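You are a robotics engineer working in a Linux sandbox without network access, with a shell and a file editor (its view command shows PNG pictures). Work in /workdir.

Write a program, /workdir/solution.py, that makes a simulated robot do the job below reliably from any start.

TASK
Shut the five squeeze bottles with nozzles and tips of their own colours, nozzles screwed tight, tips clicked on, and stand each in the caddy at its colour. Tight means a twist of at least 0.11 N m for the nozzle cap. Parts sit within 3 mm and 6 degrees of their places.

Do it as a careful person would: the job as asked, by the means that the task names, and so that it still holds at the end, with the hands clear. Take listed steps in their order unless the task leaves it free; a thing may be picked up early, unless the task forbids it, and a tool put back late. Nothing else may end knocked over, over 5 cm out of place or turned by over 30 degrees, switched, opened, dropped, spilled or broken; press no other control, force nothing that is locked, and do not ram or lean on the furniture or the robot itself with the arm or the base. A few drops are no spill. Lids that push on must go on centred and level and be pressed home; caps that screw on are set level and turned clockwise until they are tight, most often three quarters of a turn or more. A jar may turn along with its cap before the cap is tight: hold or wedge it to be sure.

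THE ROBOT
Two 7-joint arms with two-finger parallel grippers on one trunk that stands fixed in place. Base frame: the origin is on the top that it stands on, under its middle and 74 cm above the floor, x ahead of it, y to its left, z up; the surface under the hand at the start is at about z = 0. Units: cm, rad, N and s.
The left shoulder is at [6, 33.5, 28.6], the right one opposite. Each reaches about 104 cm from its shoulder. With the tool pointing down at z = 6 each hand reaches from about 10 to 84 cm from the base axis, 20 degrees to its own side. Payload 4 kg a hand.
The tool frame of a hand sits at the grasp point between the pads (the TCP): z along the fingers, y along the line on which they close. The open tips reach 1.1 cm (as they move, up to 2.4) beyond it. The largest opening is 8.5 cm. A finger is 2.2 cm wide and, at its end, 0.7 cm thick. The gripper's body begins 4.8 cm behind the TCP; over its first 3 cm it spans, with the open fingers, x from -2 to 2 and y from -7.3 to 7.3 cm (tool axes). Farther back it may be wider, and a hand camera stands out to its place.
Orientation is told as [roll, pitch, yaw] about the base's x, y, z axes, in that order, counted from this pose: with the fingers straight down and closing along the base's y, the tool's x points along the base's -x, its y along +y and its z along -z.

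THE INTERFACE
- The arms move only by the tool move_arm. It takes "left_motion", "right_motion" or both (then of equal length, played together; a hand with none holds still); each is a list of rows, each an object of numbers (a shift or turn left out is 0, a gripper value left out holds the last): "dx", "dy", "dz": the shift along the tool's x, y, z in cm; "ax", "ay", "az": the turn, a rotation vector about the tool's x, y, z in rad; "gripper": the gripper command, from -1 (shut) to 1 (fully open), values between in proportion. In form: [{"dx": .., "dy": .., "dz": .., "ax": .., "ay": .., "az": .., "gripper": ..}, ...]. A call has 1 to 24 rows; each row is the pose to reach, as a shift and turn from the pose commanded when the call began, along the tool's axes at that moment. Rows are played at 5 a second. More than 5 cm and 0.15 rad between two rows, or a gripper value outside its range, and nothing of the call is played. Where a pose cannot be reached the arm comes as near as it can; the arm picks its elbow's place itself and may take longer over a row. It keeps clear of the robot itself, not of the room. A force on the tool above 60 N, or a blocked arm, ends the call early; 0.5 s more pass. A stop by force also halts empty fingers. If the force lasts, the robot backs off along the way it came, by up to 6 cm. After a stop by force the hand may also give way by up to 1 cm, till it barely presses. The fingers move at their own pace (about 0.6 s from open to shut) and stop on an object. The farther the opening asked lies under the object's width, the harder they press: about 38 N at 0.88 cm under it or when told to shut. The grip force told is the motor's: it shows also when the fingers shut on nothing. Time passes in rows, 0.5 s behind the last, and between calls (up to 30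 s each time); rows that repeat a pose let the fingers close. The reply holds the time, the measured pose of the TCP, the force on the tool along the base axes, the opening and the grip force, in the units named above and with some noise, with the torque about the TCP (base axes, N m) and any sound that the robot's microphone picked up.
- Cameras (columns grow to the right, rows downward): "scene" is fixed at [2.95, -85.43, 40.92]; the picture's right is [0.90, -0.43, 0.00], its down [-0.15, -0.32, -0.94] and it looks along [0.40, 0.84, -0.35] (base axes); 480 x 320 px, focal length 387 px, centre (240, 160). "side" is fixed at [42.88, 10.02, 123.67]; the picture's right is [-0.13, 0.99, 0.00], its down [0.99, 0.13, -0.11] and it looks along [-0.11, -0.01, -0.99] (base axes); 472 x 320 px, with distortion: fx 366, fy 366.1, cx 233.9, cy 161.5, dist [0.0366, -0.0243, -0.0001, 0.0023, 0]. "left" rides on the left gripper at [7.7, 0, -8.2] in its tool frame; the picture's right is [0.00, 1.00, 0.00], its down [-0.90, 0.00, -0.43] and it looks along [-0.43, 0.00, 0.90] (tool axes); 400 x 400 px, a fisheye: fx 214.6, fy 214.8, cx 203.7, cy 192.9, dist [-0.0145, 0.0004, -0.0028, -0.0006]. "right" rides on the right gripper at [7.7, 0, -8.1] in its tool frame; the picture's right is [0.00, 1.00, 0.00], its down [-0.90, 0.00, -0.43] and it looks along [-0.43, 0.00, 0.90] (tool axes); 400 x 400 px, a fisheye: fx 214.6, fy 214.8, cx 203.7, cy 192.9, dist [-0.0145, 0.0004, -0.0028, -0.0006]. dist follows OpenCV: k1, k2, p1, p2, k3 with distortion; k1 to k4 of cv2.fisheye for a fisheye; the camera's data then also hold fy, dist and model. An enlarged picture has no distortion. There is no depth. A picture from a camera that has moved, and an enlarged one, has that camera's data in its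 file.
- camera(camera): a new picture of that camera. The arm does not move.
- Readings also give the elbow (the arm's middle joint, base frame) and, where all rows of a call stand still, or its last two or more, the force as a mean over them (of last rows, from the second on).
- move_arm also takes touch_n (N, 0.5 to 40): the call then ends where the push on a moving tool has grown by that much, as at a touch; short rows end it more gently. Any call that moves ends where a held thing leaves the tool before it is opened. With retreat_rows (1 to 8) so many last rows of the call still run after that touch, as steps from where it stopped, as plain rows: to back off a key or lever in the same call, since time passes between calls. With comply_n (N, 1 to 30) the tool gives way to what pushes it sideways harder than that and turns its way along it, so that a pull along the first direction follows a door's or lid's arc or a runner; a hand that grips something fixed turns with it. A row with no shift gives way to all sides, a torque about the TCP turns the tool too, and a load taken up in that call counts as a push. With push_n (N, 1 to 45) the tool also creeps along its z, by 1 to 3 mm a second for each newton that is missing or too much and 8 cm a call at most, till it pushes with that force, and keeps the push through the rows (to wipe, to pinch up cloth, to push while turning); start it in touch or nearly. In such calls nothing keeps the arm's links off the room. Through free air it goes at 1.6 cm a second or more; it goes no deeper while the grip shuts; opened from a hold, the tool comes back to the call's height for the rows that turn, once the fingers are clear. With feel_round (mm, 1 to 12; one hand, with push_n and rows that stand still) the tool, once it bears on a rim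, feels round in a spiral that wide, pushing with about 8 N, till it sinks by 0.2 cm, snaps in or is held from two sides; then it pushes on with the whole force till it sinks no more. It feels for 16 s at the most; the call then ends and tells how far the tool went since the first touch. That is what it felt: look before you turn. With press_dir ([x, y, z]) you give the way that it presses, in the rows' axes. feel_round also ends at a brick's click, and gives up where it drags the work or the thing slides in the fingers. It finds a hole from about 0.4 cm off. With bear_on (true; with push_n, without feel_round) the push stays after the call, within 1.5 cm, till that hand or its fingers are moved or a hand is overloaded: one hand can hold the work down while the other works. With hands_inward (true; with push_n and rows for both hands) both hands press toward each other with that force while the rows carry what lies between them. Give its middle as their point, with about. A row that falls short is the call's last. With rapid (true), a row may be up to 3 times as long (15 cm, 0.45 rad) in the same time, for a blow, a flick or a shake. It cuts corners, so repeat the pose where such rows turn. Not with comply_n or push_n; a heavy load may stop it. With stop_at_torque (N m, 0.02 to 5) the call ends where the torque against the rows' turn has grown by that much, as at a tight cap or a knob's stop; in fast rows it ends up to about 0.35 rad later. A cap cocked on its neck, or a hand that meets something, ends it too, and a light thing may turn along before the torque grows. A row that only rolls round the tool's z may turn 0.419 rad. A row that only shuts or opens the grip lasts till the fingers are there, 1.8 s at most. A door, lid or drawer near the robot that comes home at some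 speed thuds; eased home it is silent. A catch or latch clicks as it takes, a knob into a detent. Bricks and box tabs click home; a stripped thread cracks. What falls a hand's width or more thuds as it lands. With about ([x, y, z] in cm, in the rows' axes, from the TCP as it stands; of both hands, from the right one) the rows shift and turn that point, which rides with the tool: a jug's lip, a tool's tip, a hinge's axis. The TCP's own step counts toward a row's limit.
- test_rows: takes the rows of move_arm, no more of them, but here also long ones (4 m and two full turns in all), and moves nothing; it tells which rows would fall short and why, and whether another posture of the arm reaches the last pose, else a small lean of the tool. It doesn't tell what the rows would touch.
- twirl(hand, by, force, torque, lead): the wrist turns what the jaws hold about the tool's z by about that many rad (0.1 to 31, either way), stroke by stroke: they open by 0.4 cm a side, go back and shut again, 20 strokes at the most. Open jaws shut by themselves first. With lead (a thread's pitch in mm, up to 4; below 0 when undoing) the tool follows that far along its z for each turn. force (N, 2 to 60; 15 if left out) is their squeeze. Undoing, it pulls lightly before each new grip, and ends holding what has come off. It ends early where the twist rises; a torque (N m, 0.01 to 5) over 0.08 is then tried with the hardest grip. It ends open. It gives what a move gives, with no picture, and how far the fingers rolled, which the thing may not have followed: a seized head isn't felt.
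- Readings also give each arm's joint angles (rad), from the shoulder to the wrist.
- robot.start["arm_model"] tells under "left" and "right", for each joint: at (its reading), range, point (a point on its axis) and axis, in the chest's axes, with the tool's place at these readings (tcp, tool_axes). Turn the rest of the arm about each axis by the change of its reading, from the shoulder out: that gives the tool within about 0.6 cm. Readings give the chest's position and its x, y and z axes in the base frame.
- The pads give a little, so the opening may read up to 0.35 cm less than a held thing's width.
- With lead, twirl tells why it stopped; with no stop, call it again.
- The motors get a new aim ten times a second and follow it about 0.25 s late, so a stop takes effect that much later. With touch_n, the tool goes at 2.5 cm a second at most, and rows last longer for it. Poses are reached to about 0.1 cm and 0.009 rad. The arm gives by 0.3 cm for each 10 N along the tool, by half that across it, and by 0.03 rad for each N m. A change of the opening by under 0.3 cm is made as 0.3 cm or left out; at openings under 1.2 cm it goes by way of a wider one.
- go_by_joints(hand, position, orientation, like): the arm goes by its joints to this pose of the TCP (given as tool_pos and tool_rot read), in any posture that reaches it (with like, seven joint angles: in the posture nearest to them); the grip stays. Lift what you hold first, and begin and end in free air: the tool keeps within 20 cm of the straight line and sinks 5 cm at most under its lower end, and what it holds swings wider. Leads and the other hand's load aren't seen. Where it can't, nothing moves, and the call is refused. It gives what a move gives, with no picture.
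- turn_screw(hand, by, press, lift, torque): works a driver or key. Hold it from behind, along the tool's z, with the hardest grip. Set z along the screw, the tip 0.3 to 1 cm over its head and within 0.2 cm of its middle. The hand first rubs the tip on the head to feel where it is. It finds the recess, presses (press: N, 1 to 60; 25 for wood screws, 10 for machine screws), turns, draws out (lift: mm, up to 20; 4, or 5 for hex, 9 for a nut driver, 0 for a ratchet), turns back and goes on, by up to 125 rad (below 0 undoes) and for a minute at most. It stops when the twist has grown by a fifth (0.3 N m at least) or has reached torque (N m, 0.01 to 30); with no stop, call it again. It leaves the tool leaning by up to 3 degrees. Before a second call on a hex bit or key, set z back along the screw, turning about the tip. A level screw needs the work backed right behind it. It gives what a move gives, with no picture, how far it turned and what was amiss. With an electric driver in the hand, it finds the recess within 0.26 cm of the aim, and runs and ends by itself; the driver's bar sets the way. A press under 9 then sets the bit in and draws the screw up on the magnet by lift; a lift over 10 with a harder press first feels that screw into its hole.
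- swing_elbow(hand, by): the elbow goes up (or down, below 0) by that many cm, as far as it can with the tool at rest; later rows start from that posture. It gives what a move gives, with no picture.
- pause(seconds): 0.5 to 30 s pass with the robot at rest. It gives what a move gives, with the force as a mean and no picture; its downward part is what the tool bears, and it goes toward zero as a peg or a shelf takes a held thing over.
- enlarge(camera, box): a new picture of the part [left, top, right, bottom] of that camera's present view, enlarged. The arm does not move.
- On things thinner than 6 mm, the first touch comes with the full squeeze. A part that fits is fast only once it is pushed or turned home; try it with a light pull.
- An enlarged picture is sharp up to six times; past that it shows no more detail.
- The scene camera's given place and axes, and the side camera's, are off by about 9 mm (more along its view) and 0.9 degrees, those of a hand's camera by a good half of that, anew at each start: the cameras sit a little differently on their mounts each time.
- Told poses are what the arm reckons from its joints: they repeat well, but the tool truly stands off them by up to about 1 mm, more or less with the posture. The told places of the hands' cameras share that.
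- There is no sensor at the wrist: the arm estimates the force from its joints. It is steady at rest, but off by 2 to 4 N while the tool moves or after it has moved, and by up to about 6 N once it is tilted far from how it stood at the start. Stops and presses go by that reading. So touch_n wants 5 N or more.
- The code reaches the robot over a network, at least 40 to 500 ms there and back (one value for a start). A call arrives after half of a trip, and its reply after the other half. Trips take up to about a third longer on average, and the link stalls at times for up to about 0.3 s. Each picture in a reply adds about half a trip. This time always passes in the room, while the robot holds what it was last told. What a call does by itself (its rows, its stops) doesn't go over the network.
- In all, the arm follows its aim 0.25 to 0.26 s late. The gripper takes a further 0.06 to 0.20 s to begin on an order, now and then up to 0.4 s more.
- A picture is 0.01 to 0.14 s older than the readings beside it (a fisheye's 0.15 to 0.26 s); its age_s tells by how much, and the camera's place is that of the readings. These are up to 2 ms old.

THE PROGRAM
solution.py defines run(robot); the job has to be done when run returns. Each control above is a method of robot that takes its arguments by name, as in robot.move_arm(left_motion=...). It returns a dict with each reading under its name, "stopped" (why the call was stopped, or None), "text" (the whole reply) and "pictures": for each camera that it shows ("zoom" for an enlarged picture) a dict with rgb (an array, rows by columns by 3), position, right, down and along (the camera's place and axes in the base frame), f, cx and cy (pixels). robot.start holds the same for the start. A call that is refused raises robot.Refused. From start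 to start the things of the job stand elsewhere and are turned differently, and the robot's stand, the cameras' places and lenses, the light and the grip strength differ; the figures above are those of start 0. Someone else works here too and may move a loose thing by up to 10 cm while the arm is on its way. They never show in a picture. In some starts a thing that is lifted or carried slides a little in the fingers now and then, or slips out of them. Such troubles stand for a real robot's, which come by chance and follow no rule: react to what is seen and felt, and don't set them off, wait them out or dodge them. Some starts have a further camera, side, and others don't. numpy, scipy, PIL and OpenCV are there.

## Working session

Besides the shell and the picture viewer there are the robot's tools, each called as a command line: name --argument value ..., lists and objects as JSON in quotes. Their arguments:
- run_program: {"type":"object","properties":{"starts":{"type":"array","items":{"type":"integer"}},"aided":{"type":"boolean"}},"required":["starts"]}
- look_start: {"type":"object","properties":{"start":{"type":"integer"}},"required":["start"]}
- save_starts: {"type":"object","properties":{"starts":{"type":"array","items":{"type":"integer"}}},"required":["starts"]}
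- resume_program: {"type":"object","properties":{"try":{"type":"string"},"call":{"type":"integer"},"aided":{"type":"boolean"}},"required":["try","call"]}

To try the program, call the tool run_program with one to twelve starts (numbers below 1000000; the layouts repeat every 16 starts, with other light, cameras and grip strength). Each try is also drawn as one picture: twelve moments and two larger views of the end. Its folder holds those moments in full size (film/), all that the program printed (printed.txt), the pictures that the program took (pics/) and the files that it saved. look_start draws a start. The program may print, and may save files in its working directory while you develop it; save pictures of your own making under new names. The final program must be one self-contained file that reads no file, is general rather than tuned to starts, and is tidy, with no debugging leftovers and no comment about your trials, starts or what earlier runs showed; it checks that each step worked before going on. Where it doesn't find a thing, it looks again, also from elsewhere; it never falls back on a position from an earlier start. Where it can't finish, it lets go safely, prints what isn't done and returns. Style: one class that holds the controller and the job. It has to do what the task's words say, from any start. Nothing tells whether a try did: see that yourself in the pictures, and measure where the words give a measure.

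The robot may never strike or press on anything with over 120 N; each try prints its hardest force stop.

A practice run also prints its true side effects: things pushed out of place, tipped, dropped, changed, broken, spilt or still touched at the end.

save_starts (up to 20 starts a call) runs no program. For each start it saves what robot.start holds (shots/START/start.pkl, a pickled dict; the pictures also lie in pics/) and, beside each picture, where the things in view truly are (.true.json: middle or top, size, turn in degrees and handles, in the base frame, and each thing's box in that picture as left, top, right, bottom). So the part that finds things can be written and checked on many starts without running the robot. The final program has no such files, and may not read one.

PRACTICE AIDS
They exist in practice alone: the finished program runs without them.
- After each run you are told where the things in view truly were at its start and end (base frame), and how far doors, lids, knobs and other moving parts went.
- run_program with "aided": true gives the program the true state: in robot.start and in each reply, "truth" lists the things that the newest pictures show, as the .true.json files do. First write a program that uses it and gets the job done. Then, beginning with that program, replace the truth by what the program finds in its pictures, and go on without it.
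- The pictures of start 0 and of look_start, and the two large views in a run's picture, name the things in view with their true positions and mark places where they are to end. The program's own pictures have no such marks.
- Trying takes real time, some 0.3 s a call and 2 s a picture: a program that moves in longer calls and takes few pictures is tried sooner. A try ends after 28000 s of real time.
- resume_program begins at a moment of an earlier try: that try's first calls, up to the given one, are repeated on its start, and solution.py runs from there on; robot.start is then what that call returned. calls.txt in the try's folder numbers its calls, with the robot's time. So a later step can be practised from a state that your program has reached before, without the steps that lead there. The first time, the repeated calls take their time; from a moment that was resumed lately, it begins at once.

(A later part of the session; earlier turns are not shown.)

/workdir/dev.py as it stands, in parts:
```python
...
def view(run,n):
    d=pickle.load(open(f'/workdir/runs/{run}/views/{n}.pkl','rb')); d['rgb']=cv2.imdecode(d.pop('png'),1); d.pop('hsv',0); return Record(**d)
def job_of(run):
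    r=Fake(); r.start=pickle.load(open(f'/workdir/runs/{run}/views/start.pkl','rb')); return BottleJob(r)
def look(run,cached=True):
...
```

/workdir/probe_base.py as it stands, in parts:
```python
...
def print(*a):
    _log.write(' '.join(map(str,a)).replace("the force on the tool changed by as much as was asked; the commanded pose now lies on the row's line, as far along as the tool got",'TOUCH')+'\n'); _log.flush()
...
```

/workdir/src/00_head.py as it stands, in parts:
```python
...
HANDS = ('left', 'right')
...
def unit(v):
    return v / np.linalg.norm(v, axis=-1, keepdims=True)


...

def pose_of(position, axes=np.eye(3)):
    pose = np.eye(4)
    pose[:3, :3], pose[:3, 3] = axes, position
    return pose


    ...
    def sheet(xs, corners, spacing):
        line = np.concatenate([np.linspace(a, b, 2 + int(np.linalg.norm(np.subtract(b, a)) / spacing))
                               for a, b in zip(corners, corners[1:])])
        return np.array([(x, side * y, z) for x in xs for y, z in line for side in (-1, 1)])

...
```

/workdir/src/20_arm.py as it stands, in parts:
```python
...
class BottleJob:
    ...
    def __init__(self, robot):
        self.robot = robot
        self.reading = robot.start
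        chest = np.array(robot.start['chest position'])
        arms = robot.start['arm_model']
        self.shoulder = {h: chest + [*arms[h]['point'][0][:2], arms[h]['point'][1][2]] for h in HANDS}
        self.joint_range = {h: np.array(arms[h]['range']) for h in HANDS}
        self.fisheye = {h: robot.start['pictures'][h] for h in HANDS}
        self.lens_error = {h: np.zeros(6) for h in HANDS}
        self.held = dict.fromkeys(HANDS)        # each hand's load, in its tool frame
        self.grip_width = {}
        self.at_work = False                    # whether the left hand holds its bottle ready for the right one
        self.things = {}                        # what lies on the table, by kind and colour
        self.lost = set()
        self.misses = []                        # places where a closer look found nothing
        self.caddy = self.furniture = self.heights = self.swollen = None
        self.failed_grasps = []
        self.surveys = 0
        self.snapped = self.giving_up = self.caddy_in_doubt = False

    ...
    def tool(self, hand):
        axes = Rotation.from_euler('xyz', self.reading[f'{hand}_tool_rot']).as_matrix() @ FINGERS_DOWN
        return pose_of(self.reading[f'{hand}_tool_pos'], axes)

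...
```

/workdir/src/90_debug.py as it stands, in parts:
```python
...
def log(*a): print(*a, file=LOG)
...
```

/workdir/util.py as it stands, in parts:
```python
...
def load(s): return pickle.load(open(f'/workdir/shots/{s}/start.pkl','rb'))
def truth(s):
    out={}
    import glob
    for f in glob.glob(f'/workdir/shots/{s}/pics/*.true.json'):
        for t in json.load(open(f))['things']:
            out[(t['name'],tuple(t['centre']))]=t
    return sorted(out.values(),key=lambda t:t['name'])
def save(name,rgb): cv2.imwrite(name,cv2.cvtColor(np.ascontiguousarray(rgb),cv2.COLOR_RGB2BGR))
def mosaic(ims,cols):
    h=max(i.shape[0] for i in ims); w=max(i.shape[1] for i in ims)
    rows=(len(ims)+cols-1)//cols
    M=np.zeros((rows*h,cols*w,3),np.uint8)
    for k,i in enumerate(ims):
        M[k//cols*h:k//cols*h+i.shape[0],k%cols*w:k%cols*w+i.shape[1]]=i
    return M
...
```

```bash
cd /workdir && cat src/50_job.py src/90_debug.py mk.sh dev.py t12.py t13.py util.py m_look.py
```

```text
    # ------------------------------------------------------------------ work on the bottle in the left hand

    def plan_beside_left(self, held, point, up, offsets, opening):
        """Poses of the right hand that put its load at the point, shifted by each offset, clear of the holding left hand."""
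        holding = self.joints('left') if self.left_is_ready() else self.postures('left', [HOLD_POSE])[0][0]
        options = []
        for spin in np.arange(24) * np.pi / 12:
            pose = self.placing(held, point, up, spin)
            poses = [shifted(pose, offset * up) for offset in offsets]
            joints, costs = self.postures('right', poses)
            if len(joints) and self.hand_room(np.array(poses), opening).min() > 1:
                camera = unit((carried(pose, LENS[None])[0] - point) * [1, 1, 0])
                options.append((costs[0] + 1.5 * abs(camera @ HOLD_POSE[:3, 2]) ** 2, spin, poses))
        theirs = cKDTree(carried(self.forward('left', holding)[0], np.concatenate(hand_points(5.5))))
        for _, _, poses in sorted(options, key=lambda option: option[:2]):
            if theirs.query(carried(np.array(poses), np.concatenate(hand_points(opening))).reshape(-1, 3))[0].min() > .65:
                return poses
        return None

    def left_is_ready(self):
        return np.linalg.norm(self.error_to('left', HOLD_POSE)[0]) < 3

    def present_bottle(self):
        if not self.left_is_ready():
            self.travel('left', [HOLD_POSE], together=True)

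    def expected_bottle(self):
        return self.load('left') if self.left_is_ready() else moved(self.held['left'], HOLD_POSE)

    def look_with_both(self, things, point, radius):
        """Fits the things, as the right hand is to find them, to close views of both cameras."""
        views = [self.close_view(hand, point, radius) for hand in HANDS]
        outline = self.outline(views, things[0].colour, point, radius + 6, 300)
        fitted, share = self.fit(things, outline, leeway=(.4, .12), camera_leeway=.12)
        if share < .25:
            raise Setback(f'the {things[0].colour} bottle does not look as it should')
        return fitted, views

    def look_at_work(self, *extra):
        """The bottle in the left hand, each part on it and any extra things, as they are seen now."""
        bottle = self.load('left')
        parts, views = self.look_with_both(taken_apart(bottle) + list(extra), bottle.base + 11.5 * bottle.axis, 6)
        self.take_hold('left', thing_of('bottle', bottle.colour, parts[0].base, parts[0].axis, bottle.mounted))
        return parts, views

    def hold_up(self, colour):
        """The right hand fetches the bottle and hands it to the left one."""
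        def handover(hand, held):
            return -.75 > held.axis[2] and self.plan_beside_left(held, WORK_FOOT, UP, (0, 8), 5.6)

        key = 'bottle', colour
        if not (stands(self.things[key]) and self.pick(['right'], key, handover)):
            return self.rearrange(key)
        poses = self.plan_beside_left(self.held['right'], WORK_FOOT, UP, (0, 8), 5.6)
        if not poses:
            raise Setback('the bottle cannot be handed over')
        self.travel('right', poses)
        self.travel('left', [backed(HOLD_POSE, 7), HOLD_POSE], together=True)
        self.grip('left', 7)
        for back in (4, 0):
            bottle = self.load('right')
            (bottle,), _ = self.look_with_both([bottle], middle(bottle) + bottle.axis, 9)
            self.take_hold('right', bottle)
            if angle_between(bottle.axis, UP) > .05 or np.linalg.norm(bottle.base - WORK_FOOT) > .15:
                self.go('right', self.aligned('right', bottle, WORK_FOOT, UP), .1)
            self.go('left', backed(HOLD_POSE, back), .1)
        if not self.close_on('left', 2 * RADIUS['bottle']):
            raise Setback('the left hand did not get the bottle')
        self.take_hold('left', self.load('right'))
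        self.held['right'], self.at_work = None, True
        self.grip('right', self.opening('right') + 1.5)
        self.go('right', backed(self.tool('right'), 8))

    def aligned(self, hand, load, point, up):
        """The nearest tool pose that has the load's base at the point and its axis along up."""
        rotation = turn_between(load.axis, up)
        return pose_of(point - rotation @ load.base, rotation) @ self.tool(hand)

    def mount(self, state, colour):
        """Sets a nozzle on the bottle's neck, or a tip on the nozzle's spout, and lets go."""
        kind, seat = state
        mouth = LENGTH['bottle'] if kind == 'nozzle' else TIGHT_NOZZLE[1] + LENGTH['nozzle']
        opening = 2 * RADIUS[kind] + 1.4

        def plan(held):
            bottle = self.expected_bottle()
            if held.axis[2] > .15 or abs(held.axis[1]) > .3:
                return None
            return self.plan_beside_left(held, bottle.base + seat * bottle.axis, bottle.axis, (mouth - seat + 3, 0, 8), opening)

        if not self.pick(['right'], (kind, colour), lambda hand, held: plan(held)):
            return self.rearrange((kind, colour))
        poses = plan(self.held['right'])
        if not poses:
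            raise Setback(f'the {kind} cannot be set on with this grasp')
        self.travel('right', poses, together=True)
        self.present_bottle()
        self.go('right', shifted(poses[0], -1.5 * UP))
        for _ in range(3):
            below, part = self.line_up(mouth)
            target = self.aligned('right', part, below.base + (seat - below.height - .25) * below.axis, below.axis)
            self.snapped = False
            if self.feel('right', target, .1) < .65:
                break
            self.go('right', shifted(self.tool('right'), 2 * below.axis))
        else:
            raise Setback(f'the {colour} {kind} does not go on')
        self.held['right'] = None
        self.held['left'].mounted.append(CLICKED_TIP if self.snapped and kind == 'tip' else state)
        self.grip('right', opening)
        self.go('right', shifted(self.tool('right'), 6 * below.axis))

    def line_up(self, mouth):
        """Brings the part in the right hand just over the mouth; gives what it goes onto, and the part."""
        for _ in range(4):
            (*stack, part), _ = self.look_at_work(self.load('right'))
            self.take_hold('right', part)
            below = stack[-1]
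            below.height = 0 if below.kind == 'bottle' else TIGHT_NOZZLE[1]
            point = below.base + (mouth - below.height + .55) * below.axis
            along, aside = off_axis(part.base, below)
            if np.linalg.norm(aside) < .1 and along + below.height < mouth + 1 and angle_between(part.axis, below.axis) < .06:
                break
            self.go('right', self.aligned('right', part, point, below.axis), .06)
            part = self.load('right')
        return below, part

    def reach_for_top(self):
        """Brings the open right hand over the bottle in the left one; gives its grasp, and all as it is seen."""
        bottle = self.expected_bottle()
        width = 2 * RADIUS['nozzle' if bottle.mounted else 'bottle']

        def grasp(bottle, azimuth):
            if bottle.mounted == [LOOSE_NOZZLE] and not self.giving_up:
                tight = thing_of('bottle', bottle.colour, bottle.base, bottle.axis, [TIGHT_NOZZLE])
                return self.from_top(tight, azimuth)
            return self.from_top(bottle, azimuth)

        held = moved(bottle, np.linalg.inv(grasp(bottle, 0)[0]))
        poses = self.plan_beside_left(held, bottle.base, bottle.axis, (6, 0), width + 1.8)
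        if not poses:
            raise Setback('the right hand cannot reach the top of the bottle')
        self.travel('right', poses, together=True)
        self.present_bottle()
        self.grip('right', grasp(bottle, 0)[1] + 1.8)
        parts, views = self.look_at_work()
        bottle = self.load('left')
        if bottle.mounted:
            height, aside = off_axis(parts[-1].base, bottle)
            if self.shown(parts[-1], views[:1]) < .7 or np.linalg.norm(aside) > .6 or abs(height - bottle.mounted[-1][1]) > 1.2:
                if bottle.mounted[-1] in (LOOSE_NOZZLE, LOOSE_TIP):
                    self.part_fell_off(self.held['left'], WORK_FOOT)
                raise Setback(f'the {bottle.colour} {parts[-1].kind} is not on the bottle')
        return *grasp(bottle, azimuth_of(self.tool('right')[:3, 0])), parts

    def grasp_top(self):
        pose, width, parts = self.reach_for_top()
        self.go('right', backed(pose, 5), .08)
        if self.feel('right', pose, .4) > .3 or not self.close_on('right', width):
            raise Setback('the right hand did not get hold of the top of the bottle')
        return parts

    def screw_on(self):
        """Turns the nozzle clockwise until it is tight, and checks that it has gone down the thread."""
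        self.grasp_top()
        room = self.joint_range['right'][6] * JOINT_SIGNS['right'][6] - self.joints('right')[6] * JOINT_SIGNS['right'][6]
        stroke = float(np.clip(room.max() - .2, 0, 1.5))
        self.call('move_arm', right_motion=[{'az': stroke * k / 10} for k in (0, 0, 0, *range(1, 11))], push_n=8)
        for _ in range(3):
            stopped = self.call('twirl', hand='right', by=16, lead=3, torque=TIGHTENING_TORQUE)['stopped']
            if stopped:
                break
        self.grip('right', 2 * RADIUS['nozzle'] + 1.8)
        self.go('right', backed(self.tool('right'), 6))
        (bottle, nozzle), _ = self.look_at_work()
        height = off_axis(nozzle.base, bottle)[0]
        if 'torque' not in str(stopped) or height > TIGHT_NOZZLE[1] + .2 or angle_between(nozzle.axis, bottle.axis) > .1:
            raise Setback(f'the {bottle.colour} nozzle is not tight yet')
        self.held['left'].mounted = [TIGHT_NOZZLE]

    def set_aside(self):
        """The right hand takes the bottle from the left one and stands it on the table."""
        self.grasp_top()
        self.take_hold('right', self.load('left'))
        self.held['left'], self.at_work = None, False
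        self.grip('left', 7)
        self.go('left', backed(self.tool('left'), 7))
        self.put_down('right')

    # ------------------------------------------------------------------ work on the table

    def press_tip(self, colour):
        """Presses the tip with the shut fingers, harder step by step, until it clicks."""
        key = 'bottle', colour
        grasp = stands(self.things[key]) and self.approach(HANDS, key, lambda hand, held: held.axis[2] < -.99)
        if not grasp:
            return self.rearrange(key)
        hand, bottle = grasp.hand, self.things[key]
        if LOOSE_TIP not in bottle.mounted:
            return None
        contact = pose_of(bottle.base + (LOOSE_TIP[1] + LENGTH['tip'] + finger_reach(0)) * UP, grasp.pose[:3, :3])
        self.go(hand, backed(contact, 2), .08)
        self.grip(hand, 0)
        self.snapped = False
        self.feel(hand, backed(contact, -.7), .12)
        present = self.error_to(hand, contact)[0][2] > -.5
        for force in (14, 22, 30, 38, 45) * present:
            if not self.snapped:
                self.call('move_arm', **{f'{hand}_motion': [{}] * 7}, push_n=force)
        self.go(hand, backed(contact, 3))
        if not present:
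            self.part_fell_off(bottle, bottle.base)
        if not self.snapped:
            raise Setback(f'the {colour} tip did not click')
        bottle.mounted[-1] = CLICKED_TIP

    def plan_standing(self, hand, held, colour):
        """Poses that take the held bottle from over the caddy down into its hole; None if there are none."""
        floor = self.seat(colour)
        options = []
        for spin in np.arange(24) * np.pi / 12:
            pose = self.placing(held, floor, UP, spin)
            poses = [shifted(pose, rise * UP) for rise in (17, 10, 4, 0)] + [backed(pose, 9)]
            room = [self.hand_room(np.array(poses + [backed(pose, 4)]), opening).min() > 0 for opening in (4.4, 5.2)]
            for reach in self.postures(hand, poses)[1][:room[0]]:
                camera = unit((carried(pose, LENS[None])[0] - floor) * [1, 1, 0]) @ self.caddy.pose[:3, 1]
                options.append((reach + abs(camera + .75) + (not room[1]), spin, poses))
        return min(options, key=lambda option: option[:2])[2] if options else None

    def seat(self, colour):
        return self.hole(self.caddy.pose, self.caddy.slots[colour]) - (CADDY_SIZE[2] - CADDY_FLOOR) * UP

    def in_caddy(self, colour):
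        key = 'bottle', colour
        if key in self.lost or key not in self.things:
            return False
        bottle = self.things[key]
        return CLICKED_TIP in bottle.mounted and bottle.axis[2] > .99 and np.linalg.norm(bottle.base - self.seat(colour)) < .8

    def sight_hole(self, hand, colour):
        """Sets the caddy's place right by the rim of this colour's hole; tells whether that hole is there."""
        hole = self.hole(self.caddy.pose, self.caddy.slots[colour])
        view = self.close_view(hand, hole, 7.5)
        origins, rays = self.rays(view, self.project(view, hole + HOLE_RADIUS * CIRCLE))
        bottles = [self.load(hand)] + [thing for key, thing in self.things.items() if key[0] == 'bottle' and key not in self.lost]
        ring = CIRCLE[np.min([ray_distance(origins, rays, b.base, b.axis, painted_pieces(b)) for b in bottles], 0) > .3]
        if len(ring) < 14:
            return False
        centre = hole
        for span, width in ((1.2, .25), (.2, .08)):
            centres = centre + np.array(list(itertools.product(*[np.linspace(-span, span, 21)] * 2, [0])))
            contrast = self.rim_contrast([view], centres, width, ring)
            centre = centres[np.argmax(contrast)]
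        label = centre - LABEL_TO_HOLE * self.caddy.pose[:3, 1] + np.outer(np.linspace(-1.5, 1.5, 9), self.caddy.pose[:3, 0])
        if contrast.max() < .15 or self.coverage(view, colour, label) < .3:
            return False
        self.caddy.pose = shifted(self.caddy.pose, centre - hole)
        return True

    def stand_in_caddy(self, colour):
        key = 'bottle', colour
        hand = stands(self.things[key]) and self.pick(HANDS, key, lambda hand, held: self.plan_standing(hand, held, colour))
        if not hand:
            return self.rearrange(key)
        poses = self.plan_standing(hand, self.held[hand], colour)
        if not poses:
            raise Setback('the hole cannot be reached with this grasp')
        self.travel(hand, poses)
        for rise in (11, 4):
            if not self.sight_hole(hand, colour):
                self.caddy_in_doubt = True
                raise Setback(f'the {colour} hole is not where it was')
            self.check_load(hand)
            self.go(hand, self.aligned(hand, self.load(hand), self.seat(colour) + rise * UP, UP), .06)
        target = self.aligned(hand, self.load(hand), self.seat(colour) - .3 * UP, UP)
        if self.feel(hand, target, .2) > .6:
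            self.call('move_arm', **{f'{hand}_motion': [{}] * 6}, push_n=12, feel_round=4, press_dir=(-self.tool(hand)[2, :3]).tolist())
        if self.load(hand).base[2] > CADDY_FLOOR + .4:
            self.go(hand, shifted(self.tool(hand), 8 * UP))
            raise Setback(f'the {colour} bottle does not go into its hole')
        self.release(hand, 9)

    def check_caddy(self):
        """Looks at the caddy afresh, and at what stands in it."""
        views = self.look_around(self.caddy.pose[:3, 3] + CADDY_SIZE[2] * UP, 25, 44)
        if self.caddy_in_doubt:
            try:
                self.caddy = self.find_caddy(views)
            except Setback:
                self.caddy = self.find_caddy(views + self.survey())
            self.caddy_in_doubt = False
        self.update(views)

    # ------------------------------------------------------------------ the job

    def advance(self, colour):
        """Takes the next step for this colour."""
        key = 'bottle', colour
        if self.at_work:
            mounted = self.held['left'].mounted
            if self.giving_up or len(mounted) == 2:
                self.set_aside()
            elif mounted == [LOOSE_NOZZLE]:
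                self.screw_on()
            else:
                self.mount(LOOSE_TIP if mounted else LOOSE_NOZZLE, colour)
        elif key in self.lost:
            self.search(key)
        elif CLICKED_TIP in self.things[key].mounted:
            self.stand_in_caddy(colour)
        elif LOOSE_TIP in self.things[key].mounted:
            self.press_tip(colour)
        else:
            self.hold_up(colour)

    def among_things(self, hand):
        """Whether the fingers are down by the table or by the other hand's load."""
        tcp, other = self.tool(hand)[:3, 3], OTHER[hand]
        return tcp[2] < 19 or bool(self.held[other] and np.linalg.norm(surface(self.load(other), 1.) - tcp, axis=1).min() < 5)

    def recover(self):
        """Backs the empty hands off, and puts down all but the bottle that is held for work."""
        for hand in HANDS:
            if not self.held[hand] and self.among_things(hand):
                self.grip(hand, min(self.opening(hand) + 1.2, FULL_OPENING))
                self.move(hand, backed(self.tool(hand), 7))
        for hand in ('right', 'left'):
            if self.held[hand] and not (hand == 'left' and self.at_work):
                self.put_down(hand)
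        if self.caddy_in_doubt:
            self.check_caddy()

    def finish(self, colour):
        """Works on one colour until it is done, or too much has gone wrong with it."""
        self.giving_up, setbacks, troubled = False, 0, False
        for _ in range(45):
            try:
                if troubled:
                    self.recover()
                    troubled = False
                if self.in_caddy(colour) or (self.giving_up and not self.at_work):
                    return
                self.advance(colour)
            except Setback as setback:
                print(f'{colour}: {setback}')
                setbacks, troubled = setbacks + 1, True
                self.giving_up |= setbacks > 7 or isinstance(setback, OutOfReach)

    def run(self):
        try:
            self.first_look()
            for _ in range(3):
                for colour in self.order():
                    self.finish(colour)
                self.check_caddy()
                if not self.order():
                    break
                self.update(self.survey())
            for hand in HANDS:
                self.make_way(hand)
        except Setback as setback:
            print(f'stopped: {setback}')
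        undone = self.order() if self.caddy else list(COLOURS)
        print('not done: ' + ', '.join(undone) if undone else 'all five bottles are shut and stand in the caddy')

    def order(self):
        """The colours still to do; standing bottles and those near the middle come first, as they are in the way."""
        def priority(colour):
            bottle = self.things.get(('bottle', colour))
            if not bottle or ('bottle', colour) in self.lost:
                return np.inf
            return np.linalg.norm(bottle.base - WORK_FOOT) + 40 * (not stands(bottle))
        return sorted((colour for colour in COLOURS if not self.in_caddy(colour)), key=priority)


def run(robot):
    BottleJob(robot).run()


# ---- development only
import pickle, time, traceback, os
np.set_printoptions(precision=2, suppress=True, linewidth=220)
LOG = open('log.txt', 'w', buffering=1)
def log(*a): print(*a, file=LOG)
STATE = Record(calls=0, truth={}, views=0, depth=0)
def show(t):
    return f'{t.kind[0]}:{t.colour} {t.base} {t.axis} {[h for _, h in t.mounted] or ""}' if t else 'None'
def truth_error(t):
    name = {'bottle': 'squeeze bottle', 'nozzle': 'nozzle cap', 'tip': 'tip cap'}[t.kind]
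    c = t.base + t.axis * LENGTH[t.kind] / 2
    tt = [u for u in STATE.truth if u['name'] == name]
    if not tt: return ''
    u = min(tt, key=lambda u: np.linalg.norm(c - u['centre']))
    return f' err {c - u["centre"]} tilt {u["tilt"]}'
def brief(v):
    if isinstance(v, Record) and hasattr(v, 'kind'): return show(v) + truth_error(v)
    if isinstance(v, Record) and hasattr(v, 'rgb'): return f'v{getattr(v, "number", "")}'
    if isinstance(v, Record): return '{' + ' '.join(f'{k}={brief(x)}' for k, x in vars(v).items() if k not in ('poses', 'origins', 'rays', 'pixel', 'from_left')) + '}'
    if isinstance(v, np.ndarray) and v.shape == (4, 4): return f'<{v[:3, 3]} x{v[:3, 0]} z{v[:3, 2]}>'
    if isinstance(v, np.ndarray) and v.size > 12: return 'array'
    if isinstance(v, (list, tuple)): return '[' + ', '.join(brief(x) for x in v) + ']'
    if isinstance(v, (float, np.floating)): return f'{v:.2f}'
    if callable(v): return ''
    return str(v)
def wrap(name, args=True, result=True):
    f = getattr(BottleJob, name)
    def g(self, *a, **k):
        head = f'{self.reading["clock"]:.0f}s #{STATE.calls} ' + ' ' * STATE.depth + name
        if args: log(head, brief(a)[1:-1][:args if args > 1 else 200])
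        STATE.depth += 1
        try: r = f(self, *a, **k)
        finally: STATE.depth -= 1
        if result and r is not None or result == 2: log(head, '->', brief(r))
        return r
    setattr(BottleJob, name, g)
for n in 'first_look survey search rearrange put_down hold_up mount screw_on set_aside press_tip stand_in_caddy check_caddy recover finish make_way release'.split(): wrap(n, 60, False)
for n in 'choose_grasp examine look_with_both feel close_on sight_hole find_caddy'.split(): wrap(n, False, 2)
wrap('travel', 80, False)
_call = BottleJob.call
def call(self, control, **k):
    STATE.calls += 1
    try: r = _call(self, control, **k)
    except Setback as e:
        log(f'#{STATE.calls} !!', e); raise
    if r.get('truth'): STATE.truth = r['truth']
    if r.get('heard') or control == 'twirl' or 'push_n' in k or (r.get('stopped') and 'touch_n' not in k):
        log(f'{r["clock"]:.0f}s #{STATE.calls} ** {control}', k.get('push_n', ''), r.get('heard'), r.get('stopped'), r.get('fingers rolled', ''), r['right_tool_pos'], r['right_force'], r['right_moment'])
    return r
BottleJob.call = call
os.makedirs('views', exist_ok=True)
def keep(name):
    f = getattr(BottleJob, name)
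    def g(self, *a):
        v = f(self, *a); STATE.views += 1; v.number = STATE.views
        d = {k: x for k, x in vars(v).items() if k != 'rgb'}
        d['png'] = cv2.imencode('.png', v.rgb)[1]; d['truth'] = STATE.truth; d['lens'] = self.lens_error
        d['held'] = {h: self.held[h] and self.load(h) for h in HANDS}; d['things'] = self.things; d['caddy'] = self.caddy
        pickle.dump(d, open(f'views/{v.number}.pkl', 'wb'))
        return v
    setattr(BottleJob, name, g)
keep('wide_view'); keep('close_view')
_fit = BottleJob.fit
def fit(self, things, outline, **k):
    r = _fit(self, things, outline, **k)
    if 'leeway' in k: log(f'      fit v{STATE.views} share {r[1]:.2f}', *[f'{t.kind[0]} moved {middle(t) - middle(o)} {np.degrees(angle_between(t.axis, o.axis)):.1f}deg' for t, o in zip(r[0], things)])
    return r
BottleJob.fit = fit
_update = BottleJob.update
def update(self, views):
    before = {k: t for k, t in self.things.items() if k not in self.lost}
    _update(self, views)
    for k, t in self.things.items():
        if k in self.lost: log('    lost', k)
        elif before.get(k) is not t: log('    found', show(t))
BottleJob.update = update
_advance = BottleJob.advance
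def advance(self, colour):
    pickle.dump({k: v for k, v in vars(self).items() if k not in ('robot', 'heights', 'swollen', 'reading')}, open(f'views/state{STATE.calls}.pkl', 'wb'))
    try: _advance(self, colour)
    except Setback as e:
        log('!! SETBACK', e); raise
BottleJob.advance = advance
def run(robot):
    job = BottleJob(robot)
    pickle.dump(robot.start, open('views/start.pkl', 'wb'))
    t = time.process_time()
    try: MAIN(job)
    except Exception: traceback.print_exc()
    print(f'clock {job.reading["clock"]:.0f} calls {STATE.calls} cpu {time.process_time() - t:.0f}')
MAIN = BottleJob.run
#!/bin/bash
# usage: mk.sh [extra file]  -> development build
cd /workdir; cat src/[0-9]*.py $1 > solution.py; python -m py_compile solution.py
import glob,pickle,time,sys
from util import save,mosaic
exec(''.join(open(f).read() for f in sorted(glob.glob('/workdir/src/[0-8]*.py'))))
np.set_printoptions(precision=2,suppress=True,linewidth=220)
class Fake:
    Refused=KeyError
def data(f):
    D=pickle.load(open(f,'rb')); r=Fake(); r.start=D['start']; j=BottleJob(r)
    return j,[Record(**v) for v in D['wide']],[(t,[Record(**v) for v in vs]) for t,vs in D['close']],D['truth']
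FILES=sorted(glob.glob('/workdir/runs/01[56]_*/data.pkl'))
def overlay(j,v,things,size=400):
    im=v.rgb.copy(); k=size/len(im); im=cv2.resize(im,(size,size),interpolation=cv2.INTER_AREA if k<1 else cv2.INTER_CUBIC)
    for th in things:
        for b in j.blobs(v,th.colour):
            for p in ((b.border+.5)*k).astype(int): im[min(p[1],size-1),min(p[0],size-1)]=(0,255,0)
        for piece in painted_pieces(th):
            a=np.linspace(0,6.283,40); P=np.concatenate([np.c_[r*np.cos(a),r*np.sin(a),np.full(40,h)] for h,r in piece])
            px=(j.project(v,carried(pose_of(th.base,frame_about(th.axis)),P))+.5)*k
            cv2.polylines(im,[cv2.convexHull(np.clip(px,-3000,3000).astype(np.int32))],True,(255,0,0),1)
    return im
import util
def view(run,n):
    d=pickle.load(open(f'/workdir/runs/{run}/views/{n}.pkl','rb')); d['rgb']=cv2.imdecode(d.pop('png'),1); d.pop('hsv',0); return Record(**d)
def job_of(run):
    r=Fake(); r.start=pickle.load(open(f'/workdir/runs/{run}/views/start.pkl','rb')); return BottleJob(r)
def look(run,cached=True):
    import os
    j=job_of(run); V=[view(run,n) for n in range(1,15)]; j.survey=lambda: V
    f=f'/workdir/runs/{run}/cal.pkl'
    if cached and os.path.exists(f):
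        j.lens_error,P=pickle.load(open(f,'rb')); j.calibrate=lambda v: P
    else:
        P=j.calibrate(V); pickle.dump((j.lens_error,P),open(f,'wb')); j.calibrate=lambda v: P
    j.first_look(); return j,V
def ortho(j,W):
    O=np.array([np.stack([j.from_above(v,v.rgb[...,k].astype('f4'),.9) for k in range(3)],-1) for v in W]); O[O.max(-1)<60]=np.nan
    with warnings.catch_warnings():
        warnings.simplefilter('ignore'); O=np.nan_to_num(np.nanmedian(O,0)).astype('u1')
    for lv,col in ((.5,(255,0,0)),(1.45,(0,0,255))):
        cv2.drawContours(O,cv2.findContours(np.uint8(j.furniture>lv),cv2.RETR_LIST,cv2.CHAIN_APPROX_NONE)[0],-1,col,1)
    return O[130:540,130:930]
NAME={'bottle': 'squeeze bottle', 'nozzle': 'nozzle cap', 'tip': 'tip cap'}
from dev import *
ims=[]
for run in sys.argv[1:]:
    run=run.rstrip('/').split('/')[-1]; j,V=look(run); s=int(run.split('start')[1])%16; T=util.truth(s); out=[]
    for k,t in j.things.items():
        if k in j.lost: out.append(f'LOST {k}'); continue
        c=t.base+t.axis*LENGTH[t.kind]/2; u=min([u for u in T if u['name']==NAME[t.kind]],key=lambda u:np.linalg.norm(c-u['centre'])); e=c-u['centre']
        if np.linalg.norm(e)>.3: out.append(f'{k} {c} err {e} tilt {np.degrees(np.arccos(t.axis[2])):.0f}/{u["tilt"]}')
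    c=[t for t in T if t['name']=='bottle caddy'][0]
    print(run,j.caddy.pose[:2,3]-c['centre'][:2],round(np.degrees(azimuth_of(j.caddy.pose[:3,0]))-c['yaw'],1),[int(j.caddy.slots[c]) for c in COLOURS],*out,sep='  ')
    ims.append(ortho(j,V))
save('v/a.png',mosaic(ims,2))
from dev import *
for run in sys.argv[1:]:
    run=run.rstrip('/').split('/')[-1]; j,V=look(run); s=int(run.split('start')[1])%16; T=util.truth(s); out=[]
    print(run,*[np.r_[e[:3],np.degrees(e[3:])] for e in j.lens_error.values()])
    for u in T:
        if u['name']=='bottle caddy': continue
        kind=[k for k in NAME if NAME[k]==u['name']][0]; c=np.array(u['centre'])
        col=max(COLOURS,key=lambda col:sum(j.coverage(v,col,c[None]+.3*np.r_[np.eye(3),-np.eye(3)]) for v in V))
        try: th,sh=j.locate(thing_of(kind,col,[0,0,0],UP),c,V,50)
        except Setback: out.append("?"); continue
        out.append('%s%s %.2f %s'%(kind[0],col[:2],sh,(th.base+th.axis*LENGTH[kind]/2-c).round(1)))
    print('  ',*out[:5]); print('  ',*out[5:10])
import numpy as np, cv2, json, pickle
def load(s): return pickle.load(open(f'/workdir/shots/{s}/start.pkl','rb'))
def truth(s):
    out={}
    import glob
    for f in glob.glob(f'/workdir/shots/{s}/pics/*.true.json'):
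        for t in json.load(open(f))['things']:
            out[(t['name'],tuple(t['centre']))]=t
    return sorted(out.values(),key=lambda t:t['name'])
def save(name,rgb): cv2.imwrite(name,cv2.cvtColor(np.ascontiguousarray(rgb),cv2.COLOR_RGB2BGR))
def mosaic(ims,cols):
    h=max(i.shape[0] for i in ims); w=max(i.shape[1] for i in ims)
    rows=(len(ims)+cols-1)//cols
    M=np.zeros((rows*h,cols*w,3),np.uint8)
    for k,i in enumerate(ims):
        M[k//cols*h:k//cols*h+i.shape[0],k%cols*w:k%cols*w+i.shape[1]]=i
    return M
def rd(f): return cv2.cvtColor(cv2.imread(f),cv2.COLOR_BGR2RGB)
def sheet(files,cols,out,scale=1,label=True):
    ims=[]
    for f in files:
        im=rd(f)
        if scale!=1: im=cv2.resize(im,None,fx=scale,fy=scale,interpolation=cv2.INTER_CUBIC if scale>1 else cv2.INTER_AREA)
        if label: cv2.putText(im,f.split('/')[-1][:-4],(3,14),0,0.5,(255,0,0),1)
        ims.append(im)
    save(out,mosaic(ims,cols))
MAIN = lambda job: job.first_look()
```

```bash
cd /workdir && cat > t14.py <<'E'
from dev import *
for run in sys.argv[1:]:
    run=run.rstrip('/').split('/')[-1]; j,V=look(run)
    P=pickle.load(open(f'/workdir/runs/{run}/cal.pkl','rb'))[1]
    print(run,len(P),*[np.r_[e[:3],np.degrees(e[3:])] for e in j.lens_error.values()])
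    for nm,m in (('L',P[:,1]>15),('R',P[:,1]<-15),('M',abs(P[:,1])<15)):
        print('   ',nm,np.histogram(P[m,2],np.arange(-1.1,2.2,.2))[0])
E
python t14.py runs/017_*; python - <<'E'
import sys; sys.path.insert(0,'/workdir')
import util
for s in range(16):
    print(s,sorted(round(t['centre'][2],2) for t in util.truth(s)))
E
```

```text
017_start0 1123 [-0.2  -0.42 -1.37  0.07 -0.09 -0.19] [0.01 0.18 0.84 0.43 0.29 0.25]
    L [ 0  0  0  1  2  3  9  6  3  1 13  7  7  5  3  7]
    R [ 2  1  1  1  4 11 11 11  9 14 13 13  9 18 12 12]
    M [ 0  0  2  1  1  0  2  2 10  9  8  8 10 17 11 11]
017_start1 832 [-0.07  0.5  -0.71 -0.04 -0.69 -0.47] [-0.01  0.56  0.54  0.5  -0.06  0.17]
    L [ 0  1  4  0  7  4  5 11  8 15  9  7 10  8  5  2]
    R [ 3  0  1  1  3  6  3  9 12  8 10  7 26  9  9  4]
    M [0 0 1 4 0 1 3 1 1 3 5 4 2 3 4 3]
017_start2 976 [-0.33  0.37  0.48 -0.56  0.1  -0.37] [-0.4  -0.1  -0.01 -0.21 -0.13  0.23]
    L [ 1  1  0  1  2  2  4  7 10 18 12  5  7  2  3  2]
    R [ 0  1  0  6  4 14 11 10 15 29 20 17  9 10  5  4]
    M [ 0  0  0 21  6  5  3  3  5  2  4  6  3 10  6  2]
017_start3 988 [ 0.32  0.54  0.58 -0.15  0.32  0.15] [ 0.58  0.73 -0.31  0.22  0.09 -0.22]
    L [ 0  0  0  0  1  3  8  3  8  5 13 11  4  6  4  4]
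    R [ 0  2  5  3  4  8  9  6  1 10  3  2  1  5  2  7]
    M [ 0  2  1  5  3 10  2  4  4 34 13 11  7  2  9 11]
017_start4 1371 [-0.24  0.07 -0.48 -0.16  0.2   0.02] [ 0.45 -0.12  0.05  0.27 -0.25 -0.16]
    L [ 1  2  0  0  0  1  2  2  8 17 15  6  3  4  6  6]
    R [ 0  0  1  4  3 11 10 13 22 18 45 33 25 17 12  5]
    M [ 0  0  0  1  1  0  0  5  0  0 10 10  3  7  9  6]
017_start5 1316 [ 0.46 -0.1  -0.49  0.41 -0.61  0.07] [-0.2  -0.41  0.5  -0.21  0.27  0.39]
    L [ 0  0  0  0  0  0  5  3  2  5 12  5  5  6  3  0]
    R [ 3  1  1  2  2  4 11 10 11 22 31 44 33 22 10 18]
    M [0 0 0 0 0 0 0 1 0 0 0 3 2 5 5 3]
017_start6 1012 [ 0.09  0.1  -0.39 -0.09  0.06  0.23] [ 0.03  0.04 -0.8  -0.14 -0.51 -0.35]
    L [ 0  1  0  4  4  9  7  5  8 11  5  9 14  4  5  4]
    R [ 0  0  0  0  8 10 11  9 20 19 25 16 15  8 13  7]
    M [0 1 2 1 7 4 9 8 4 3 7 9 5 6 5 3]
017_start7 1395 [-0.49 -0.25 -0.28 -0.35  0.14 -0.55] [-0.14 -0.21  0.85  0.32  0.32 -0.55]
    L [ 1  1  1  0  2  4  5  7 13  2  3  3  0  3  3  4]
    R [ 1  3  1  1  7  8 25 19 12 22 75 52 33 34 33 17]
    M [0 1 4 2 0 1 1 2 2 3 1 4 2 2 2 7]
0 [0.6, 0.7, 0.7, 0.7, 0.7, 1.4, 1.4, 1.4, 2.1, 2.1, 2.3, 2.3, 5.5, 6.4, 6.4, 6.4]
1 [0.6, 0.7, 0.7, 0.7, 0.7, 1.4, 1.4, 2.1, 2.1, 2.3, 2.3, 2.3, 5.5, 6.4, 6.4, 6.4]
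2 [0.7, 0.7, 0.7, 1.4, 1.4, 1.6, 1.6, 2.1, 2.3, 2.3, 2.3, 5.5, 5.5, 6.4, 6.4, 6.4]
3 [0.6, 0.7, 0.7, 1.0, 1.4, 1.4, 1.4, 1.6, 2.1, 2.1, 2.3, 2.3, 6.4, 6.4, 6.4, 6.4]
4 [0.6, 0.7, 0.7, 0.7, 1.4, 1.4, 1.4, 1.6, 2.1, 2.1, 2.3, 2.3, 3.5, 6.4, 6.4, 6.4]
5 [0.7, 1.4, 1.4, 1.6, 1.6, 1.6, 1.6, 2.1, 2.3, 2.3, 2.3, 5.5, 6.4, 6.4, 6.4, 6.4]
6 [0.6, 0.7, 0.7, 1.4, 1.4, 1.6, 1.6, 2.1, 2.3, 2.3, 2.3, 5.5, 5.5, 6.4, 6.4, 6.4]
7 [0.6, 0.7, 1.4, 1.4, 1.4, 1.5, 1.5, 1.5, 2.1, 2.1, 2.3, 2.3, 5.5, 6.4, 6.4, 6.4]
8 [0.7, 0.7, 0.7, 0.7, 1.1, 1.4, 1.4, 1.6, 2.1, 2.3, 2.3, 5.5, 6.4, 6.4, 6.4, 6.4]
9 [0.6, 0.7, 0.7, 1.4, 1.4, 1.6, 2.1, 2.3, 2.3, 2.3, 5.5, 5.5, 6.4, 6.4, 6.4, 13.3]
10 [0.7, 0.7, 0.7, 1.4, 1.6, 1.6, 2.1, 2.1, 2.3, 2.3, 2.3, 2.3, 6.4, 6.4, 6.4, 6.4]
11 [0.7, 0.7, 0.7, 0.7, 0.7, 1.4, 1.4, 2.1, 2.1, 2.1, 2.1, 2.3, 2.3, 2.3, 6.4, 6.4]
12 [0.7, 0.7, 1.1, 1.1, 1.4, 1.4, 1.5, 1.5, 1.5, 2.1, 2.1, 2.3, 6.4, 6.4, 6.4, 6.4]
13 [0.7, 0.7, 0.7, 0.7, 1.4, 1.4, 1.4, 1.4, 1.6, 2.1, 2.1, 2.3, 5.5, 6.4, 6.4, 6.4]
14 [0.7, 0.7, 1.4, 1.4, 1.4, 1.6, 1.6, 1.6, 2.1, 2.3, 2.3, 5.5, 6.4, 6.4, 6.4, 6.4]
15 [0.7, 0.7, 0.7, 0.7, 1.1, 1.4, 1.6, 2.1, 2.3, 2.3, 2.3, 5.5, 6.4, 6.4, 6.4, 6.4]
```

```bash
cd /workdir && grep -n "SURVEY\|viewpoint" probe2.py probe_base.py | head; python - <<'E'
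import sys; sys.path.insert(0,'/workdir')
from dev import *
ims=[cv2.resize(view(f'017_start{s}',n).rgb,(560,560),interpolation=cv2.INTER_AREA) for s,n in ((0,1),(1,3),(2,9),(4,11),(5,6),(7,13))]
save('v/a.png',mosaic(ims,3))
util.sheet([f'shots/{s}/pics/'+[f for f in __import__('os').listdir(f'shots/{s}/pics') if f.endswith('left.png')][0] for s in (0,1,2,3,5,7,9,12)],4,'v/b.png',label=False)
E
```

```text
probe2.py:35:            if to('right',viewpoint(c,az,np.radians(sl),d+4*(sl>10))): vs.append(vars(j.close_view('right',c,4.))); note()
```

View /workdir/v/a.png

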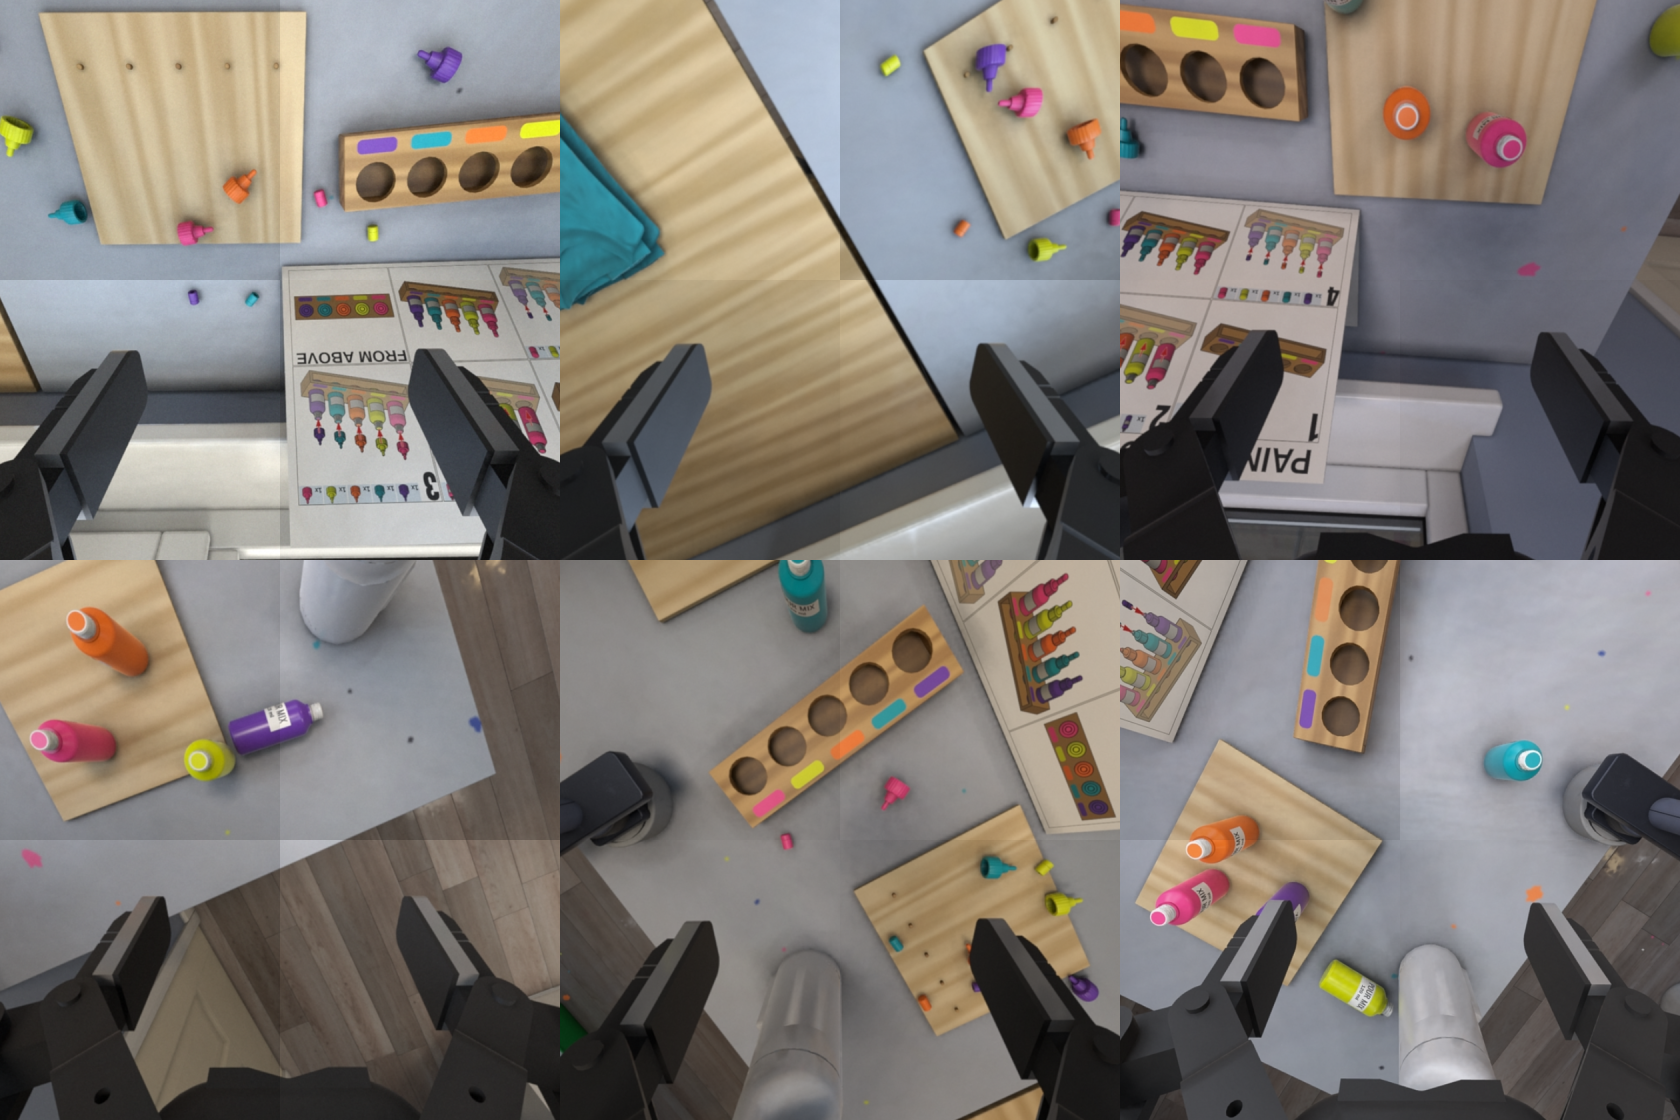

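View /workdir/v/b.png

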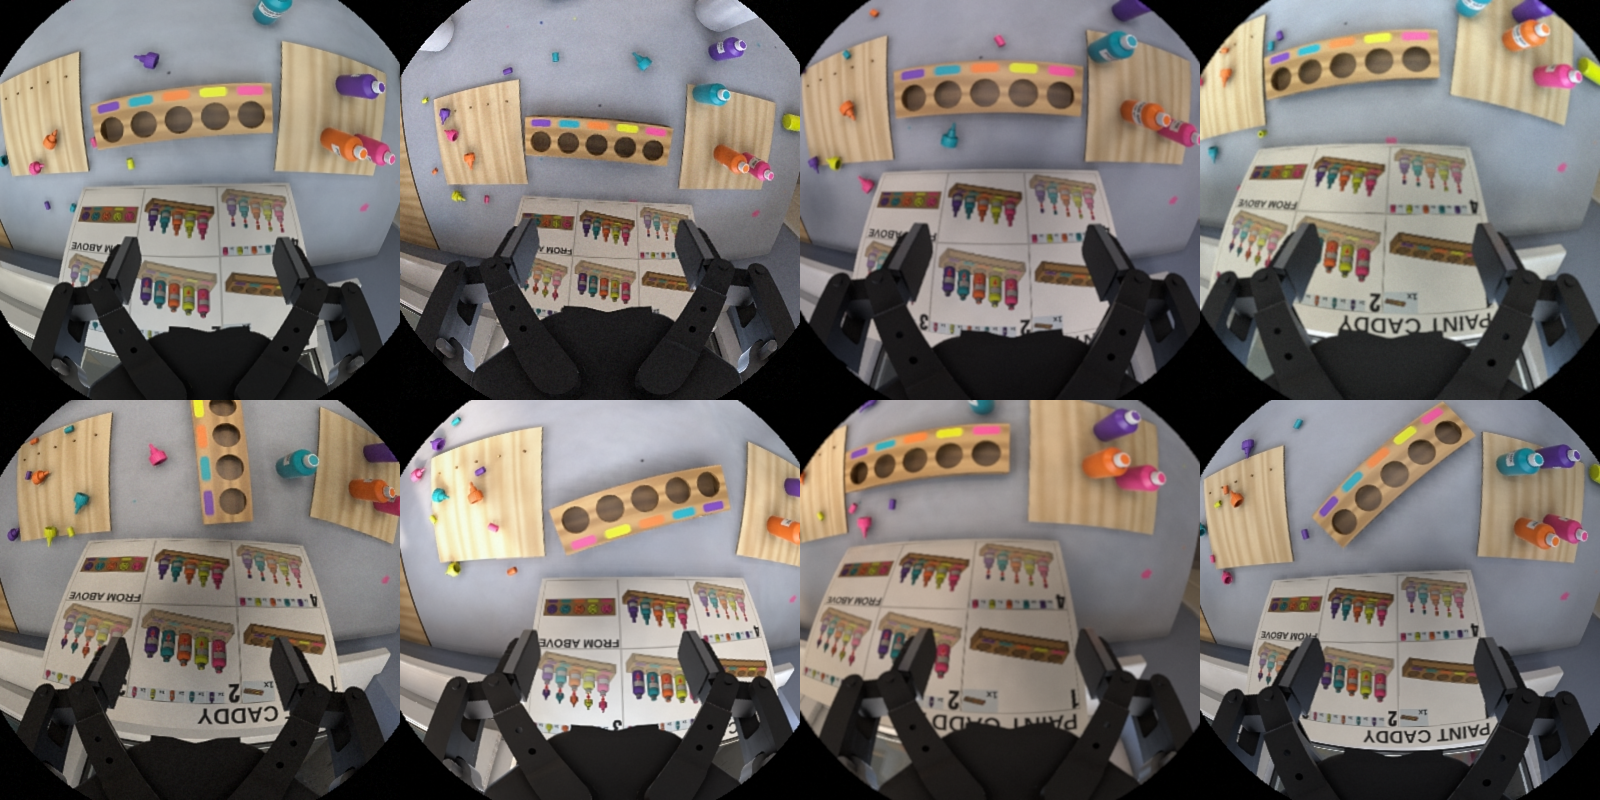

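```bash
cd /workdir && cat > t15.py <<'E'
from dev import *
def edges(half=4.25,end=1.1,w=1.1,L=3.7):
    cs=np.array([(w,half+.55,end),(w,half,end),(-w,half,end),(-w,half,end-L),(0.,half,end-L)])
    P=[];D=[]
    for a,b,n in zip(cs,cs[1:],(3,10,18,4)):
        for s in (-1,1):
            for t in np.linspace(0,1,n+2)[1:-1]:
                P.append((a+(b-a)*t)*[1,s,1]); D.append(unit(b-a)*[1,s,1]*s)
    return np.array(P),np.array(D)
ims=[]
for s in range(8):
    run=f'017_start{s}'; j=job_of(run); V=[view(run,n) for n in range(1,15)]
    for hand in HANDS:
        W=[v for v in V if v.hand==hand]
        G=np.mean([np.log(cv2.cvtColor(v.rgb,cv2.COLOR_RGB2GRAY)+20.) for v in W],0).astype('f4')
        p=j.robot.start['pictures'][hand]; cam=np.linalg.inv(j.tool(hand))@pose_of(p['position'],np.column_stack([p['right'],p['down'],p['along']]))
        P,D=edges()
        def px(P,sh): 
            q=(P-cam[:3,3])@cam[:3,:3]-sh[...,None,:]; return 419.5+500*q[...,:2]/q[...,2:]
        z=np.zeros(3); t=unit(px(P+.01*D,z)-px(P,z)); n=np.c_[-t[:,1],t[:,0]]
        best=z
        for span,wd in ((1.8,6),(.3,2.5),(.06,2)):
            g=np.linspace(-span,span,21); S=best+np.array(list(itertools.product(g,g,g)))
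            B=cv2.GaussianBlur(G,(0,0),wd/2); q=px(P,S)
            sc=(map_coordinates(B,np.moveaxis(q+wd*n,-1,0)[::-1],order=1,mode='nearest')-map_coordinates(B,np.moveaxis(q-wd*n,-1,0)[::-1],order=1,mode='nearest')).mean(1)
            sc=np.abs(sc)
            best=S[sc.argmax()]
        print(run,hand,cam[:3,3],best,sc.max().round(2),pickle.load(open(f'runs/{run}/cal.pkl','rb'))[0][hand][:3])
        im=cv2.cvtColor(np.uint8(np.clip((G-3.2)*110,0,255)),cv2.COLOR_GRAY2RGB)
        for u in px(P,best): cv2.circle(im,tuple(np.rint(u).astype(int)),1,(255,0,0),-1)
        if s<4: ims.append(im[460:820])
save('v/a.png',mosaic(ims,2))
E
python t15.py
```

```text
017_start0 left [ 7.71 -0.2  -8.19] [-0.02 -0.5  -1.04] 0.52 [-0.2  -0.42 -1.37]
017_start0 right [ 7.72  0.04 -8.14] [0.01 0.11 1.1 ] 0.5 [0.01 0.18 0.84]
017_start1 left [ 7.58  0.05 -8.15] [-0.26  0.6  -1.  ] 0.31 [-0.07  0.5  -0.71]
017_start1 right [ 7.71 -0.06 -8.14] [0.01 0.28 1.  ] 0.37 [-0.01  0.56  0.54]
017_start2 left [ 7.76  0.17 -8.16] [-0.41  0.58  0.55] 0.56 [-0.33  0.37  0.48]
017_start2 right [ 7.63 -0.06 -8.18] [-0.4  -0.1  -0.03] 0.53 [-0.4  -0.1  -0.01]
017_start3 left [ 7.54  0.04 -8.16] [0.4  0.43 0.61] 0.48 [0.32 0.54 0.58]
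017_start3 right [ 7.72 -0.04 -8.13] [ 0.65  0.65 -0.26] 0.46 [ 0.58  0.73 -0.31]
017_start4 left [ 7.46 -0.04 -8.17] [-0.11 -0.03 -0.67] 0.54 [-0.24  0.07 -0.48]
017_start4 right [ 7.76 -0.05 -8.14] [ 0.49 -0.21  0.27] 0.57 [ 0.45 -0.12  0.05]
017_start5 left [ 7.88  0.12 -8.17] [ 0.13 -0.16 -0.1 ] 0.6 [ 0.46 -0.1  -0.49]
017_start5 right [ 7.65 -0.01 -8.16] [-0.17 -0.36  0.63] 0.53 [-0.2  -0.41  0.5 ]
017_start6 left [ 7.8   0.18 -8.15] [-0.08  0.16 -0.14] 0.54 [ 0.09  0.1  -0.39]
017_start6 right [ 7.64 -0.04 -8.17] [ 0.02  0.04 -0.66] 0.52 [ 0.03  0.04 -0.8 ]
017_start7 left [ 7.55 -0.02 -8.18] [-0.34 -0.11 -0.56] 0.47 [-0.49 -0.25 -0.28]
017_start7 right [ 7.74 -0.03 -8.13] [ 0.02 -0.24  1.05] 0.4 [-0.14 -0.21  0.85]
```

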